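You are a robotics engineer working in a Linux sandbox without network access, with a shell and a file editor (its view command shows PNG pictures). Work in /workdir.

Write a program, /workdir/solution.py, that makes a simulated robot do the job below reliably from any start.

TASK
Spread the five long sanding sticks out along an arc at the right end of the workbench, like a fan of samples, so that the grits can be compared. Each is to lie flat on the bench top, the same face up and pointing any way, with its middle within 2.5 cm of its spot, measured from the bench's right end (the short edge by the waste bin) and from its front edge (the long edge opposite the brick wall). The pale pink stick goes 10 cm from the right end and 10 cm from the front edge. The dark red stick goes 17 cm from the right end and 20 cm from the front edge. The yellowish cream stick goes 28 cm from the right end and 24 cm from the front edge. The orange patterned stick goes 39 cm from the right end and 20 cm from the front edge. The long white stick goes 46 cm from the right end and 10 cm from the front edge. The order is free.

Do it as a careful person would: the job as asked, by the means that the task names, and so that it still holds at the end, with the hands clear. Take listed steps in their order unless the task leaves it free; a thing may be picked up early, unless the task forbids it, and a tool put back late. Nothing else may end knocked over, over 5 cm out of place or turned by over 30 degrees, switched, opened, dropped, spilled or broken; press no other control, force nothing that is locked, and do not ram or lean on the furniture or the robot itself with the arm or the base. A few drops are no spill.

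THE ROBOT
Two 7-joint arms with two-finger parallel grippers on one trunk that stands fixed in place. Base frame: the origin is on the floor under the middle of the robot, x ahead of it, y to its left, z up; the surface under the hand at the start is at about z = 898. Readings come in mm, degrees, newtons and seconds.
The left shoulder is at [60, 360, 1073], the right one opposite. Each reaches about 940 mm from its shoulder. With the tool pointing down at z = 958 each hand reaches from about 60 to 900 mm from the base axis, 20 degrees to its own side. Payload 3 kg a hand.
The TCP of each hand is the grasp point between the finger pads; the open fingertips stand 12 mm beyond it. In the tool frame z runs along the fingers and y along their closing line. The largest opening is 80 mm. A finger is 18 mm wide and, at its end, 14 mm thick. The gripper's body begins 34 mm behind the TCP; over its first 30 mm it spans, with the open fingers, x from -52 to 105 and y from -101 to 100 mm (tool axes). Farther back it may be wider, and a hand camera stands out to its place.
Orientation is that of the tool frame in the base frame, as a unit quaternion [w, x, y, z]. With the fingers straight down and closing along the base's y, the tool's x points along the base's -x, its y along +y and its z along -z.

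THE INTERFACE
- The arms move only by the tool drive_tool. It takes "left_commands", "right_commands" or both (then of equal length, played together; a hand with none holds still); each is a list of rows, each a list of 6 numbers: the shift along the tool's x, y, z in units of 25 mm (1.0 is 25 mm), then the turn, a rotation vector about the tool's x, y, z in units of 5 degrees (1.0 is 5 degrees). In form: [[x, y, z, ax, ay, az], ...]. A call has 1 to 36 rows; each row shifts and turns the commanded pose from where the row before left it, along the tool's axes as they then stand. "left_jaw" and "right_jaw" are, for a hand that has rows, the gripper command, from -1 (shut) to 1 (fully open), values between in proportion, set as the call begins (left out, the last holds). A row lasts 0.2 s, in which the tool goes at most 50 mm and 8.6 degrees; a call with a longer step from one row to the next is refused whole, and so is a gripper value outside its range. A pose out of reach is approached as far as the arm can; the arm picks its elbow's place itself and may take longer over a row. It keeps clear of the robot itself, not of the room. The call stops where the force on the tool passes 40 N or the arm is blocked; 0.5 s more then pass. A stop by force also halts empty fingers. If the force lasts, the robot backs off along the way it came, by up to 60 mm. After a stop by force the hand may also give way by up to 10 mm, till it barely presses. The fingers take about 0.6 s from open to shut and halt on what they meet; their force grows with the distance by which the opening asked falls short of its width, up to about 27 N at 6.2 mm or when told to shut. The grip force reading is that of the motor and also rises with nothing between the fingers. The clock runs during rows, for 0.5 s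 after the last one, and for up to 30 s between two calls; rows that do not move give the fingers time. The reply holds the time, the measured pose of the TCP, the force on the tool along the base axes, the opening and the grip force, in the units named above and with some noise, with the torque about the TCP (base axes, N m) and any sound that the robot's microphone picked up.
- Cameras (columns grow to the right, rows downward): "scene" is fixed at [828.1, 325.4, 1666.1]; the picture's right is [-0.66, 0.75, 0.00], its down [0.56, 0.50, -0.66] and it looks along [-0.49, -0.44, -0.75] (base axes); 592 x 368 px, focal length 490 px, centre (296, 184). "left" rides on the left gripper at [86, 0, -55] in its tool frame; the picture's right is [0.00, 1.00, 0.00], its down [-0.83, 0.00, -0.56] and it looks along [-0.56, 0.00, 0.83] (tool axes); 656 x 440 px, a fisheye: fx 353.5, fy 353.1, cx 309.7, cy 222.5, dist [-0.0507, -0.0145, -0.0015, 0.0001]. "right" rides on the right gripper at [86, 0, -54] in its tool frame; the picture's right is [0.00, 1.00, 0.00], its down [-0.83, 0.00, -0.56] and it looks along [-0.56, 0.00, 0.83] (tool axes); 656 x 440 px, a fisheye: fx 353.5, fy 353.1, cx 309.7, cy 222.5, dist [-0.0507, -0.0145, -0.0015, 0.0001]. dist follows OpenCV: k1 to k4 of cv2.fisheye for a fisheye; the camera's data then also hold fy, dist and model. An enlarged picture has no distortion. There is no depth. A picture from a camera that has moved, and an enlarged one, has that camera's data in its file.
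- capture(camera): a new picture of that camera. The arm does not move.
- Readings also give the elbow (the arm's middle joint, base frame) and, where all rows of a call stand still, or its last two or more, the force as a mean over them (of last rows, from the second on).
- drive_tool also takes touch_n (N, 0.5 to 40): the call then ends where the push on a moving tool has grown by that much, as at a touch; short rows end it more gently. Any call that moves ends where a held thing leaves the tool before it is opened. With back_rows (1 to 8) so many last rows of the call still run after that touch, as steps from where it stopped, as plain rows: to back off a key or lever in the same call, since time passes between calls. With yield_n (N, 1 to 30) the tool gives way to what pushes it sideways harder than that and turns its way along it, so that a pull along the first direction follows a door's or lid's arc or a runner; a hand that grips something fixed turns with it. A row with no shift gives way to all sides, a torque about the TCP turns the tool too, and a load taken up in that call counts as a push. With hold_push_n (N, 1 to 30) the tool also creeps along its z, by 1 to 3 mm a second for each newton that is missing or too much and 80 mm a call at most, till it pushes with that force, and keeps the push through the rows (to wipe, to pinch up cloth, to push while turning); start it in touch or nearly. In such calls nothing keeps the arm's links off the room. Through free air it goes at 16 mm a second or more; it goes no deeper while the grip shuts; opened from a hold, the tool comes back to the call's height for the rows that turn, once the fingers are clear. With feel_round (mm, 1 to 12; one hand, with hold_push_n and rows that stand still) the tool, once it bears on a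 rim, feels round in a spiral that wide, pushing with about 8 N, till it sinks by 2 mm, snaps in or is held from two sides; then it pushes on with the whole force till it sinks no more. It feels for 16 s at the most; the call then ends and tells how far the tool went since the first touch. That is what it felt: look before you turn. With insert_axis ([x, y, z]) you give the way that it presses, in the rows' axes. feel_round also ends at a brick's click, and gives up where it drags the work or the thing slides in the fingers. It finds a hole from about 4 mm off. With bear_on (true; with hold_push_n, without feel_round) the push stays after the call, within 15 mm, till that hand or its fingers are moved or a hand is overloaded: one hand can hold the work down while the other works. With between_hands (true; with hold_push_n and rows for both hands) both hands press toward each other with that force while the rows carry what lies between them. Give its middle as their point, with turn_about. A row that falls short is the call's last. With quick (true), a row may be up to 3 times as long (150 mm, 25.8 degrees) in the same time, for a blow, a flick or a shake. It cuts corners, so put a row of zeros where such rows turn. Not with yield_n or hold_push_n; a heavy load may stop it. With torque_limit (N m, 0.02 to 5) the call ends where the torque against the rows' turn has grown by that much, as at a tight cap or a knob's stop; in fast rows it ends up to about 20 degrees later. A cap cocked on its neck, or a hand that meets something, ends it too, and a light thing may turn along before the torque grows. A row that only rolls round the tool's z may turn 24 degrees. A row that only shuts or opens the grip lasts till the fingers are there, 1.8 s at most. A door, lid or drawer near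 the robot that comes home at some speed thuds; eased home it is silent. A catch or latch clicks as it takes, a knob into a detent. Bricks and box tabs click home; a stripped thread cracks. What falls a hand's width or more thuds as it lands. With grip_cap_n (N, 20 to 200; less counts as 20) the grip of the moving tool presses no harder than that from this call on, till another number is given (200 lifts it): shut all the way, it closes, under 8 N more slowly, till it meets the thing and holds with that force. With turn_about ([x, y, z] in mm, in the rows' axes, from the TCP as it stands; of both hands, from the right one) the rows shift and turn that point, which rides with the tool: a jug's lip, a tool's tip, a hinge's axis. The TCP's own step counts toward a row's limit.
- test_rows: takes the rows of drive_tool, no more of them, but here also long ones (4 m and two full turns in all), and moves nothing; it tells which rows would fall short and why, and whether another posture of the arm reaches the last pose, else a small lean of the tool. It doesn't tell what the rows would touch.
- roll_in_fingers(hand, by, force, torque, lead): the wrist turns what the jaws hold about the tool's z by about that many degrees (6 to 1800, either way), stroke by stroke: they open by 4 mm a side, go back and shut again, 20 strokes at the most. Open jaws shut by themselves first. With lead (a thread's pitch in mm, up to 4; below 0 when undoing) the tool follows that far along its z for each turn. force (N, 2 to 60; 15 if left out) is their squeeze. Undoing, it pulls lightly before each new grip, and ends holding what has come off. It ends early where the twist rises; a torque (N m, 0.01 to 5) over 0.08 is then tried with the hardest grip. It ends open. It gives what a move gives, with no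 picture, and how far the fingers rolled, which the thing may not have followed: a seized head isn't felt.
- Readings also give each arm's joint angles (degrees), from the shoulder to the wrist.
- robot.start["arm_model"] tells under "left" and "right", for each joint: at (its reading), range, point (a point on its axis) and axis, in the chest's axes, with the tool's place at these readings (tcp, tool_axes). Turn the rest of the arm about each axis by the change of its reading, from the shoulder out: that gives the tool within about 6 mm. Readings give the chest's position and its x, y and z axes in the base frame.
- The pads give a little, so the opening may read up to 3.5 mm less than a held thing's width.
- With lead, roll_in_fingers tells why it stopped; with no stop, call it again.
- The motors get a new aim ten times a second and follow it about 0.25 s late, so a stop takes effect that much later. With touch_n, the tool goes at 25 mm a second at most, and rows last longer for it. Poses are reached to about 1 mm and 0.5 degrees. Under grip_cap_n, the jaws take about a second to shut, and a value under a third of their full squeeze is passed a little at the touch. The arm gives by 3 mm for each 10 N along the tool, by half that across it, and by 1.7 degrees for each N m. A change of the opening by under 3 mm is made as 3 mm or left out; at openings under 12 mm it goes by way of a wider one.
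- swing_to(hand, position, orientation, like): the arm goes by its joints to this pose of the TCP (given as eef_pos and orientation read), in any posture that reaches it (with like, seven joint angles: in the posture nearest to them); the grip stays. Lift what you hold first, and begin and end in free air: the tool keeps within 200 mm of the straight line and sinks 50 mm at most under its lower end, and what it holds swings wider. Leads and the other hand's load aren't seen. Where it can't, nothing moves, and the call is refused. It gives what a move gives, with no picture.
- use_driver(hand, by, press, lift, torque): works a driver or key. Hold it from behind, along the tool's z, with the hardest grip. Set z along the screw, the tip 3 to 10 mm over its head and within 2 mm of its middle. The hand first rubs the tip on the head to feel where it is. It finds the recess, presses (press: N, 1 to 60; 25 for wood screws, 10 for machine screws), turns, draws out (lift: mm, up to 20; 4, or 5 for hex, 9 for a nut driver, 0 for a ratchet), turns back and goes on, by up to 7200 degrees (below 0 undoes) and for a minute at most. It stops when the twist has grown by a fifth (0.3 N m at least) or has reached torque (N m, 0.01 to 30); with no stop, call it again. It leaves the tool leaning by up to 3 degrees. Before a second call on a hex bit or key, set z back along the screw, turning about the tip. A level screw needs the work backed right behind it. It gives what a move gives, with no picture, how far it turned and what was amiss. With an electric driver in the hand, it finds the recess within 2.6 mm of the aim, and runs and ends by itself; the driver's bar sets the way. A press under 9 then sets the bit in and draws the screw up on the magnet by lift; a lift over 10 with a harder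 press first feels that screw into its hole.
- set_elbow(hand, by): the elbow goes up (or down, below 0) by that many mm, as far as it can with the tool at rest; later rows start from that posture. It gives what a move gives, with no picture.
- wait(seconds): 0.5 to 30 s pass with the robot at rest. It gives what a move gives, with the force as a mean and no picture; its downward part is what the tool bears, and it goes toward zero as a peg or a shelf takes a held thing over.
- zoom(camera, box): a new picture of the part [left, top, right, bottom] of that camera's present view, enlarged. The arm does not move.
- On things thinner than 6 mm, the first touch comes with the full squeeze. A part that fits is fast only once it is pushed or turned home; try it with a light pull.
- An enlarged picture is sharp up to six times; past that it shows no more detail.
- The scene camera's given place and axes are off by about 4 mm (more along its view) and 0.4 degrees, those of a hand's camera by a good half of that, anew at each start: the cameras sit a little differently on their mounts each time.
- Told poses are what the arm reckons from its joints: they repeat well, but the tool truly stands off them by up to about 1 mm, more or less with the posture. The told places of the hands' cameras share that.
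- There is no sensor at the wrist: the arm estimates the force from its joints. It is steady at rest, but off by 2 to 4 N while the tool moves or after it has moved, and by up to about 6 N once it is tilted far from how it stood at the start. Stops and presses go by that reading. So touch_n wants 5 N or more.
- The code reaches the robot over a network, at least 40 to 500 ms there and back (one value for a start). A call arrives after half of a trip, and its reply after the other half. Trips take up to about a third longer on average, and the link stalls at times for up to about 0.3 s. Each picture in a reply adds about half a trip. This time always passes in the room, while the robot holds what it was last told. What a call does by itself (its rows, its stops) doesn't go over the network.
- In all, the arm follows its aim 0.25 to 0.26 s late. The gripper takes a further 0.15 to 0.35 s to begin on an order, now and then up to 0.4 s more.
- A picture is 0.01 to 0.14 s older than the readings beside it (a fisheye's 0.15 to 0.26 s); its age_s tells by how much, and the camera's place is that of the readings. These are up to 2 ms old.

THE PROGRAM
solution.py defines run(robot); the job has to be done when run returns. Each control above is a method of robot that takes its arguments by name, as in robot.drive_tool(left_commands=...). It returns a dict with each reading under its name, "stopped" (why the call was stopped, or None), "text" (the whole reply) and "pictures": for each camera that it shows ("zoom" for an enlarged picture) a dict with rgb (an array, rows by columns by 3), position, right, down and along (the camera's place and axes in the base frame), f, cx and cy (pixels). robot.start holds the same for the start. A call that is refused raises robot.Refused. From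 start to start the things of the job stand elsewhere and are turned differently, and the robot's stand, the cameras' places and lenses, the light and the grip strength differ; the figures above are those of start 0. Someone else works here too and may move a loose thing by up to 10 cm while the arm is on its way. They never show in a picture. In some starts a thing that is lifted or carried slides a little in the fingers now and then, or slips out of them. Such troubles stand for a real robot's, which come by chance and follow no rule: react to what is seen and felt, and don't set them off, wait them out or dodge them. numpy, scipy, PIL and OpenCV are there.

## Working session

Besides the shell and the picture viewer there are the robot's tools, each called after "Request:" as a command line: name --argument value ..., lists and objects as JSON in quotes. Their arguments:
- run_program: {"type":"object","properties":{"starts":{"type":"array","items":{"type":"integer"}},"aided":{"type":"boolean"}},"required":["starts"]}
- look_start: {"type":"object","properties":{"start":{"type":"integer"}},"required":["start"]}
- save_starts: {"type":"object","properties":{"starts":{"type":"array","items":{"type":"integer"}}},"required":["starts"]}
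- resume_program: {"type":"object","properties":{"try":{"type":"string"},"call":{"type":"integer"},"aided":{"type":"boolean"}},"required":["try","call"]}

Start 0 reads:
t: 0.0
left_eef_pos: [333.3, 42.0, 1146.5]
left_orientation: [0.0, 0.0, 1.0, 0.0]
left_force: [0.0, 0.0, 0.0]
left_wrist_torque: [0.0, 0.0, 0.0]
left_opening: 80.0
left_gripper_force: 0.0
left_joint angles: [42.6, -25.3, 5.8, 133.2, 2.6, 72.0, 47.0]
left_elbow: [10.2, 395.0, 1394.0]
right_eef_pos: [478.8, -337.3, 1099.8]
right_orientation: [0.0, 0.0, 1.0, 0.0]
right_force: [0.0, 0.0, 0.0]
right_wrist_torque: [0.0, 0.0, 0.0]
right_opening: 80.0
right_gripper_force: 0.0
right_joint angles: [1.5, -23.7, 1.4, 138.9, 0.6, 64.8, 2.6]
right_elbow: [8.9, -359.0, 1395.9]
chest position: [0.1, -0.1, 1073.1]
chest axes: [[1.0, 0.0, 0.0], [0.0, 1.0, 0.0], [0.0, 0.0, 1.0]]
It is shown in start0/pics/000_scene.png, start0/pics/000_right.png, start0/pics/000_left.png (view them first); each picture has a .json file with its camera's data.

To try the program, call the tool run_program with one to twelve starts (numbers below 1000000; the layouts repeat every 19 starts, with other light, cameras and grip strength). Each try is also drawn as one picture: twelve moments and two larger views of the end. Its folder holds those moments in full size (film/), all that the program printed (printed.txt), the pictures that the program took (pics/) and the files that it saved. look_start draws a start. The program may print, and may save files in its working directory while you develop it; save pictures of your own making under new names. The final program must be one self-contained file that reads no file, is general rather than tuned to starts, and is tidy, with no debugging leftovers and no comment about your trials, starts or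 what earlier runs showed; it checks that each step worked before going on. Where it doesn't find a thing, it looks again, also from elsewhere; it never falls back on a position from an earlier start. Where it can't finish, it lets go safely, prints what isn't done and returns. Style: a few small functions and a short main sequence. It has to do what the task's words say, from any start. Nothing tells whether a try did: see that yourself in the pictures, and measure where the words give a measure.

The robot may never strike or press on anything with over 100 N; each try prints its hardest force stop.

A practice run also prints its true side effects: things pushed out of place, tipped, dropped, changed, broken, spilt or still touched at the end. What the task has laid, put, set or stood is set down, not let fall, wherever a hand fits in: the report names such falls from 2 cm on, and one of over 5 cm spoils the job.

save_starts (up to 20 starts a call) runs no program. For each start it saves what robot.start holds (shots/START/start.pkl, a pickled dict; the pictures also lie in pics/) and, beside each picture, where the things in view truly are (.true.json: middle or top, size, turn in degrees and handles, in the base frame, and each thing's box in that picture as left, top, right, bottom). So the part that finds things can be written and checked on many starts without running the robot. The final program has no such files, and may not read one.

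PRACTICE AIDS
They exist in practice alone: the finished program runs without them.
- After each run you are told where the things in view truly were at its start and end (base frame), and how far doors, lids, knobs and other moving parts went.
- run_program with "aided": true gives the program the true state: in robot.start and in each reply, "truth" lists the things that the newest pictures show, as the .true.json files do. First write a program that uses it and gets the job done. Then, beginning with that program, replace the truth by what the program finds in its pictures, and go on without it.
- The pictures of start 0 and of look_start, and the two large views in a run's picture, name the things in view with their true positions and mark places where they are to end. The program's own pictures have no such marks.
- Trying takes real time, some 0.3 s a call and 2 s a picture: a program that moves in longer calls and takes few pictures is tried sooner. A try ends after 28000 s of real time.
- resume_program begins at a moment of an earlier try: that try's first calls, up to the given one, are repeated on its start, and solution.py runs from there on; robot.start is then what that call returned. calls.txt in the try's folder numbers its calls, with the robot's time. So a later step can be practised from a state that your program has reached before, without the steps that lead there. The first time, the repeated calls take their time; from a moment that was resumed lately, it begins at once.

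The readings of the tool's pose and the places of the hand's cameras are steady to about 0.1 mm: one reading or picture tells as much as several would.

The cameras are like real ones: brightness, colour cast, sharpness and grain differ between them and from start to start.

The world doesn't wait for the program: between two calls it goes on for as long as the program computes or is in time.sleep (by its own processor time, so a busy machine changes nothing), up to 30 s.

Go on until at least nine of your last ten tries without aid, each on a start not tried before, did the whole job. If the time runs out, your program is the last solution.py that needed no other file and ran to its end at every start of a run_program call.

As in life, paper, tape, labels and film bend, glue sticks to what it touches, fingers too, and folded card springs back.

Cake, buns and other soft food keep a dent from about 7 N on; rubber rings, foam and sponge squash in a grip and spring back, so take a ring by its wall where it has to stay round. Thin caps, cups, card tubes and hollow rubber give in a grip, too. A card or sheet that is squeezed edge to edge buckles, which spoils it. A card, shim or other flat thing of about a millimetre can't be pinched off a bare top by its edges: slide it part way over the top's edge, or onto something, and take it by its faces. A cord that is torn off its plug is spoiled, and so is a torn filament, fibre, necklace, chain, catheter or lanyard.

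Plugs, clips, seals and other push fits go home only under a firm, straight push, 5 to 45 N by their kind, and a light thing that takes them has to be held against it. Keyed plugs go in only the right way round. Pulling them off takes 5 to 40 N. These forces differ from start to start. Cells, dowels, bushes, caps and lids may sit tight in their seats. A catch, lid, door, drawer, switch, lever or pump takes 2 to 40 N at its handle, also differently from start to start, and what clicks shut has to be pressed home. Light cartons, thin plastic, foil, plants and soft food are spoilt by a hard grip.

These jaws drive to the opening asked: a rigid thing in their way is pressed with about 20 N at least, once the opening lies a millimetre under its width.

```bash
cd /workdir; ls -laR . | head -50; cat start0/pics/*.json; nproc; python3 -V; pip list 2>/dev/null
```

```text
.:
total 16
drwxr-xr-x  4 agent agent 4096 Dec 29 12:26 .
drwxr-xr-x 22 root  root  4096 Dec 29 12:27 ..
drwxr-xr-x  2 agent agent 4096 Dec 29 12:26 pics
drwxr-xr-x  3 agent agent 4096 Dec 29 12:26 start0

./pics:
total 8
drwxr-xr-x 2 agent agent 4096 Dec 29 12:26 .
drwxr-xr-x 4 agent agent 4096 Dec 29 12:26 ..

./start0:
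total 12
drwxr-xr-x 3 agent agent 4096 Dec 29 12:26 .
drwxr-xr-x 4 agent agent 4096 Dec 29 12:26 ..
drwxr-xr-x 2 agent agent 4096 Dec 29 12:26 pics

./start0/pics:
total 1060
drwxr-xr-x 2 agent agent   4096 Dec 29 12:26 .
drwxr-xr-x 3 agent agent   4096 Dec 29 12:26 ..
-rw-r--r-- 1 agent agent    268 Jan  1  1970 000_left.json
-rw-r--r-- 1 agent agent 397126 Jan  1  1970 000_left.png
-rw-r--r-- 1 agent agent    274 Jan  1  1970 000_right.json
-rw-r--r-- 1 agent agent 368376 Jan  1  1970 000_right.png
-rw-r--r-- 1 agent agent    195 Jan  1  1970 000_scene.json
-rw-r--r-- 1 agent agent 298147 Jan  1  1970 000_scene.png
{"position": [248.3, 41.9, 1200.5], "right": [0.0001, 1.0, -0.0003], "down": [0.8269, 0.0, 0.5623], "along": [0.5623, -0.0002, -0.8269], "f": 353.5, "cx": 309.7, "cy": 222.5, "fy": 353.1, "dist": [-0.0507, -0.0145, -0.0015, 0.0001], "model": "fisheye", "age_s": 0.164}{"position": [393.1, -337.9, 1155.8], "right": [0.0008, 1.0, -0.0003], "down": [0.8268, -0.0005, 0.5624], "along": [0.5624, -0.0007, -0.8268], "f": 353.5, "cx": 309.7, "cy": 222.5, "fy": 353.1, "dist": [-0.0507, -0.0145, -0.0015, 0.0001], "model": "fisheye", "age_s": 0.249}{"position": [828.1, 325.4, 1666.1], "right": [-0.6624, 0.7491, 0.0], "down": [0.5635, 0.4982, -0.659], "along": [-0.4937, -0.4365, -0.7521], "f": 490.2, "cx": 296.0, "cy": 184.0, "age_s": 0.025}2
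Python 3.13.15
```

View /workdir/start0/pics/000_scene.png

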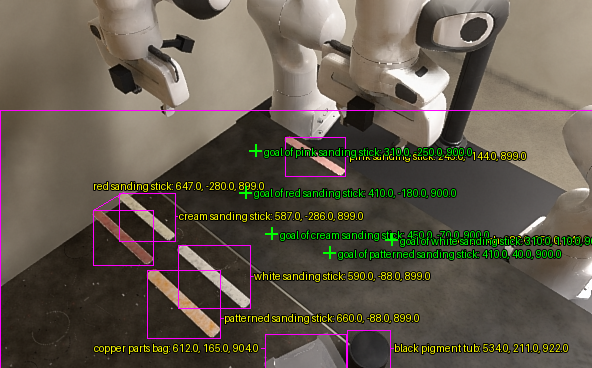

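View /workdir/start0/pics/000_right.png

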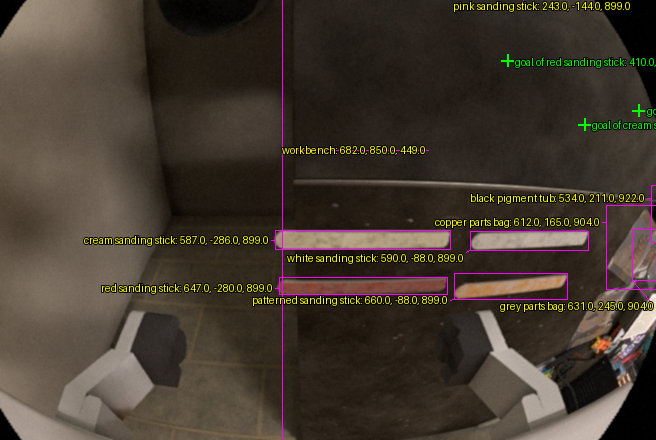

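View /workdir/start0/pics/000_left.png

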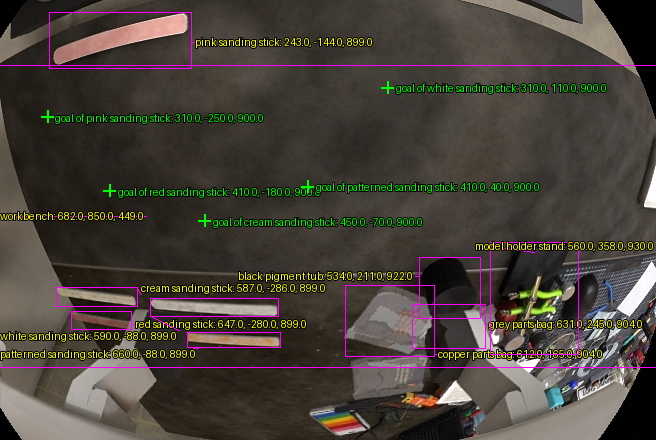

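Request:
save_starts --starts '[0,1,2,3,4,5,6,7,8,9,10,11,12,13,14,15,16,17,18]'

```text
shots/0: start.pkl, pics/000_scene.true.json, pics/000_right.true.json, pics/000_left.true.json
shots/1: start.pkl, pics/000_scene.true.json, pics/000_right.true.json, pics/000_left.true.json
shots/2: start.pkl, pics/000_scene.true.json, pics/000_right.true.json, pics/000_left.true.json
shots/3: start.pkl, pics/000_scene.true.json, pics/000_right.true.json, pics/000_left.true.json
shots/4: start.pkl, pics/000_scene.true.json, pics/000_right.true.json, pics/000_left.true.json
shots/5: start.pkl, pics/000_scene.true.json, pics/000_right.true.json, pics/000_left.true.json
shots/6: start.pkl, pics/000_scene.true.json, pics/000_right.true.json, pics/000_left.true.json
shots/7: start.pkl, pics/000_scene.true.json, pics/000_right.true.json, pics/000_left.true.json
shots/8: start.pkl, pics/000_scene.true.json, pics/000_right.true.json, pics/000_left.true.json
shots/9: start.pkl, pics/000_scene.true.json, pics/000_right.true.json, pics/000_left.true.json
shots/10: start.pkl, pics/000_scene.true.json, pics/000_right.true.json, pics/000_left.true.json
shots/11: start.pkl, pics/000_scene.true.json, pics/000_right.true.json, pics/000_left.true.json
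shots/12: start.pkl, pics/000_scene.true.json, pics/000_right.true.json, pics/000_left.true.json
shots/13: start.pkl, pics/000_scene.true.json, pics/000_right.true.json, pics/000_left.true.json
shots/14: start.pkl, pics/000_scene.true.json, pics/000_right.true.json, pics/000_left.true.json
shots/15: start.pkl, pics/000_scene.true.json, pics/000_right.true.json, pics/000_left.true.json
shots/16: start.pkl, pics/000_scene.true.json, pics/000_right.true.json, pics/000_left.true.json
shots/17: start.pkl, pics/000_scene.true.json, pics/000_right.true.json, pics/000_left.true.json
shots/18: start.pkl, pics/000_scene.true.json, pics/000_right.true.json, pics/000_left.true.json
```

```bash
cd /workdir; ls -R shots/0; cat shots/0/pics/000_scene.true.json; echo; python3 -c "
import pickle
d=pickle.load(open('shots/0/start.pkl','rb'))
for k,v in d.items():
    if k=='pictures':
        for c,p in v.items(): print(c,{a:(b if a!='rgb' else b.shape) for a,b in p.items()})
    else: print(k,repr(v))
"; python3 -c "import cv2,scipy,numpy;print(cv2.__version__,scipy.__version__,numpy.__version__)"
```

```text
shots/0:
pics
start.pkl

shots/0/pics:
000_left.json
000_left.png
000_left.true.json
000_right.json
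000_right.png
000_right.true.json
000_scene.json
000_scene.png
000_scene.true.json
{"time_s": 0.0, "things": [{"name": "pink sanding stick", "centre": [243.0, -144.0, 899.0], "size": [162.0, 19.0, 4.0], "yaw": -90.0, "tilt": 0, "foot_top_z": [897.0, 902.0], "box": [285, 137, 345, 176]}, {"name": "workbench", "centre": [682.0, 850.0, 449.0], "size": [2400.0, 935.0, 898.0], "yaw": -90.0, "tilt": 0, "foot_top_z": [0.0, 898.0], "box": [0, 110, 592, 368]}, {"name": "red sanding stick", "centre": [647.0, -280.0, 899.0], "size": [176.0, 17.0, 3.0], "yaw": -90.0, "tilt": 0, "foot_top_z": [897.0, 900.0], "box": [93, 210, 153, 265]}, {"name": "cream sanding stick", "centre": [587.0, -286.0, 899.0], "size": [163.0, 18.0, 3.0], "yaw": -90.0, "tilt": 0, "foot_top_z": [897.0, 900.0], "box": [119, 193, 175, 241]}, {"name": "patterned sanding stick", "centre": [660.0, -88.0, 899.0], "size": [176.0, 21.0, 3.0], "yaw": -90.0, "tilt": 0, "foot_top_z": [897.0, 900.0], "box": [147, 270, 220, 338]}, {"name": "white sanding stick", "centre": [590.0, -88.0, 899.0], "size": [178.0, 19.0, 3.0], "yaw": -90.0, "tilt": 0, "foot_top_z": [897.0, 900.0], "box": [178, 245, 250, 308]}, {"name": "black pigment tub", "centre": [534.0, 211.0, 922.0], "size": [60.0, 60.0, 50.0], "yaw": -90.0, "tilt": 0, "foot_top_z": [897.0, 947.0], "box": [347, 330, 390, 368]}, {"name": "copper parts bag", "centre": [612.0, 165.0, 904.0], "corners": [[685.0, 194.0, 911.0], [581.0, 236.0, 914.0], [539.0, 136.0, 904.0], [644.0, 93.0, 903.0]], "top_z": 914.0, "box": [265, 334, 346, 368]}, {"name": "grey parts bag", "centre": [631.0, 245.0, 904.0], "corners": [[686.0, 275.0, 904.0], [590.0, 292.0, 907.0], [575.0, 214.0, 906.0], [672.0, 197.0, 906.0]], "top_z": 909.0}, {"name": "model holder stand", "centre": [560.0, 358.0, 930.0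], "size": [126.0, 153.0, 65.0], "yaw": -90.0, "tilt": 0, "foot_top_z": [897.0, 963.0]}]}
stopped None
text 't: 0.0\nleft_eef_pos: [333.3, 42.0, 1146.5]\nleft_orientation: [0.0, 0.0, 1.0, 0.0]\nleft_force: [0.0, 0.0, 0.0]\nleft_wrist_torque: [0.0, 0.0, 0.0]\nleft_opening: 80.0\nleft_gripper_force: 0.0\nleft_joint angles: [42.6, -25.3, 5.8, 133.2, 2.6, 72.0, 47.0]\nleft_elbow: [10.2, 395.0, 1394.0]\nright_eef_pos: [478.8, -337.3, 1099.8]\nright_orientation: [0.0, 0.0, 1.0, 0.0]\nright_force: [0.0, 0.0, 0.0]\nright_wrist_torque: [0.0, 0.0, 0.0]\nright_opening: 80.0\nright_gripper_force: 0.0\nright_joint angles: [1.5, -23.7, 1.4, 138.9, 0.6, 64.8, 2.6]\nright_elbow: [8.9, -359.0, 1395.9]\nchest position: [0.1, -0.1, 1073.1]\nchest axes: [[1.0, 0.0, 0.0], [0.0, 1.0, 0.0], [0.0, 0.0, 1.0]]'
t 0.0
left_eef_pos [333.3, 42.0, 1146.5]
left_orientation [0.0, 0.0, 1.0, 0.0]
left_force [0.0, 0.0, 0.0]
left_wrist_torque [0.0, 0.0, 0.0]
left_opening 80.0
left_gripper_force 0.0
left_joint angles [42.6, -25.3, 5.8, 133.2, 2.6, 72.0, 47.0]
left_elbow [10.2, 395.0, 1394.0]
right_eef_pos [478.8, -337.3, 1099.8]
right_orientation [0.0, 0.0, 1.0, 0.0]
right_force [0.0, 0.0, 0.0]
right_wrist_torque [0.0, 0.0, 0.0]
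right_opening 80.0
right_gripper_force 0.0
right_joint angles [1.5, -23.7, 1.4, 138.9, 0.6, 64.8, 2.6]
right_elbow [8.9, -359.0, 1395.9]
chest position [0.1, -0.1, 1073.1]
chest axes [[1.0, 0.0, 0.0], [0.0, 1.0, 0.0], [0.0, 0.0, 1.0]]
scene {'position': array([ 828.1,  325.4, 1666.1]), 'right': array([-0.6624,  0.7491,  0.    ]), 'down': array([ 0.5635,  0.4982, -0.659 ]), 'along': array([-0.4937, -0.4365, -0.7521]), 'f': 490.2, 'cx': 296.0, 'cy': 184.0, 'age_s': 0.025, 'rgb': (368, 592, 3)}
right {'position': array([ 393.1, -337.9, 1155.8]), 'right': array([ 8.e-04,  1.e+00, -3.e-04]), 'down': array([ 8.268e-01, -5.000e-04,  5.624e-01]), 'along': array([ 5.624e-01, -7.000e-04, -8.268e-01]), 'f': 353.5, 'cx': 309.7, 'cy': 222.5, 'fy': 353.1, 'dist': array([-0.0507, -0.0145, -0.0015,  0.0001]), 'model': 'fisheye', 'age_s': 0.249, 'rgb': (440, 656, 3)}
left {'position': array([ 248.3,   41.9, 1200.5]), 'right': array([ 1.e-04,  1.e+00, -3.e-04]), 'down': array([0.8269, 0.    , 0.5623]), 'along': array([ 5.623e-01, -2.000e-04, -8.269e-01]), 'f': 353.5, 'cx': 309.7, 'cy': 222.5, 'fy': 353.1, 'dist': array([-0.0507, -0.0145, -0.0015,  0.0001]), 'model': 'fisheye', 'age_s': 0.164, 'rgb': (440, 656, 3)}
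arm_model {'left': {'at': [42.6, -25.26, 5.8, 133.16, 2.61, 71.99, 47.04], 'range': [[-164.0, 164.0], [-99.0, 99.0], [-164.0, 164.0], [6.0, 174.0], [-164.0, 164.0], [-33.0, 179.0], [-209.0, 119.0]], 'point': [[60.0, 360.0, 0.0], [60.0, 360.0, 0.0], [-39.3, 451.3, 285.8], [9.7, 394.9, 320.8], [273.2, 106.4, 280.6], [273.2, 106.4, 280.6], [333.2, 42.0, 173.6]], 'axis': [[0.0, 0.0, -1.0], [0.6769, 0.7361, 0.0], [0.3142, -0.2889, -0.9044], [0.7406, 0.6705, 0.0431], [-0.6481, 0.6961, 0.3089], [0.7318, 0.6815, -0.0002], [-0.0001, 0.0004, 1.0]], 'slides': [False, False, False, False, False, False, False], 'tcp': [333.2, 42.0, 73.6], 'tool_axes': [[-1.0, 0.0001, -0.0001], [0.0001, 1.0, -0.0004], [0.0001, -0.0004, -1.0]]}, 'right': {'at': [1.54, -23.67, 1.41, 138.86, 0.61, 64.8, 2.6], 'range': [[-164.0, 164.0], [-99.0, 99.0], [-164.0, 164.0], [6.0, 174.0], [-164.0, 164.0], [-33.0, 179.0], [-209.0, 119.0]], 'point': [[60.0, -360.0, 0.0], [60.0, -360.0, 0.0], [-66.8, -363.4, 289.4], [8.6, -359.4, 322.5], [390.8, -341.3, 233.7], [390.8, -341.3, 233.7], [478.7, -337.4, 126.8]], 'axis': [[0.0, 0.0, 1.0], [-0.0269, 0.9996, 0.0], [-0.4014, -0.0108, 0.9158], [-0.0494, 0.9987, -0.0099], [0.904, 0.0405, -0.4256], [-0.0448, 0.999, -0.0002], [0.0002, -0.0002, -1.0]], 'slides': [False, False, False, False, False, False, False], 'tcp': [478.7, -337.4, 26.8], 'tool_axes': [[-1.0, 0.0006, -0.0002], [0.0006, 1.0, -0.0002], [0.0002, -0.0002, -1.0]]}}
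4.12.0 1.16.1 2.3.5
```

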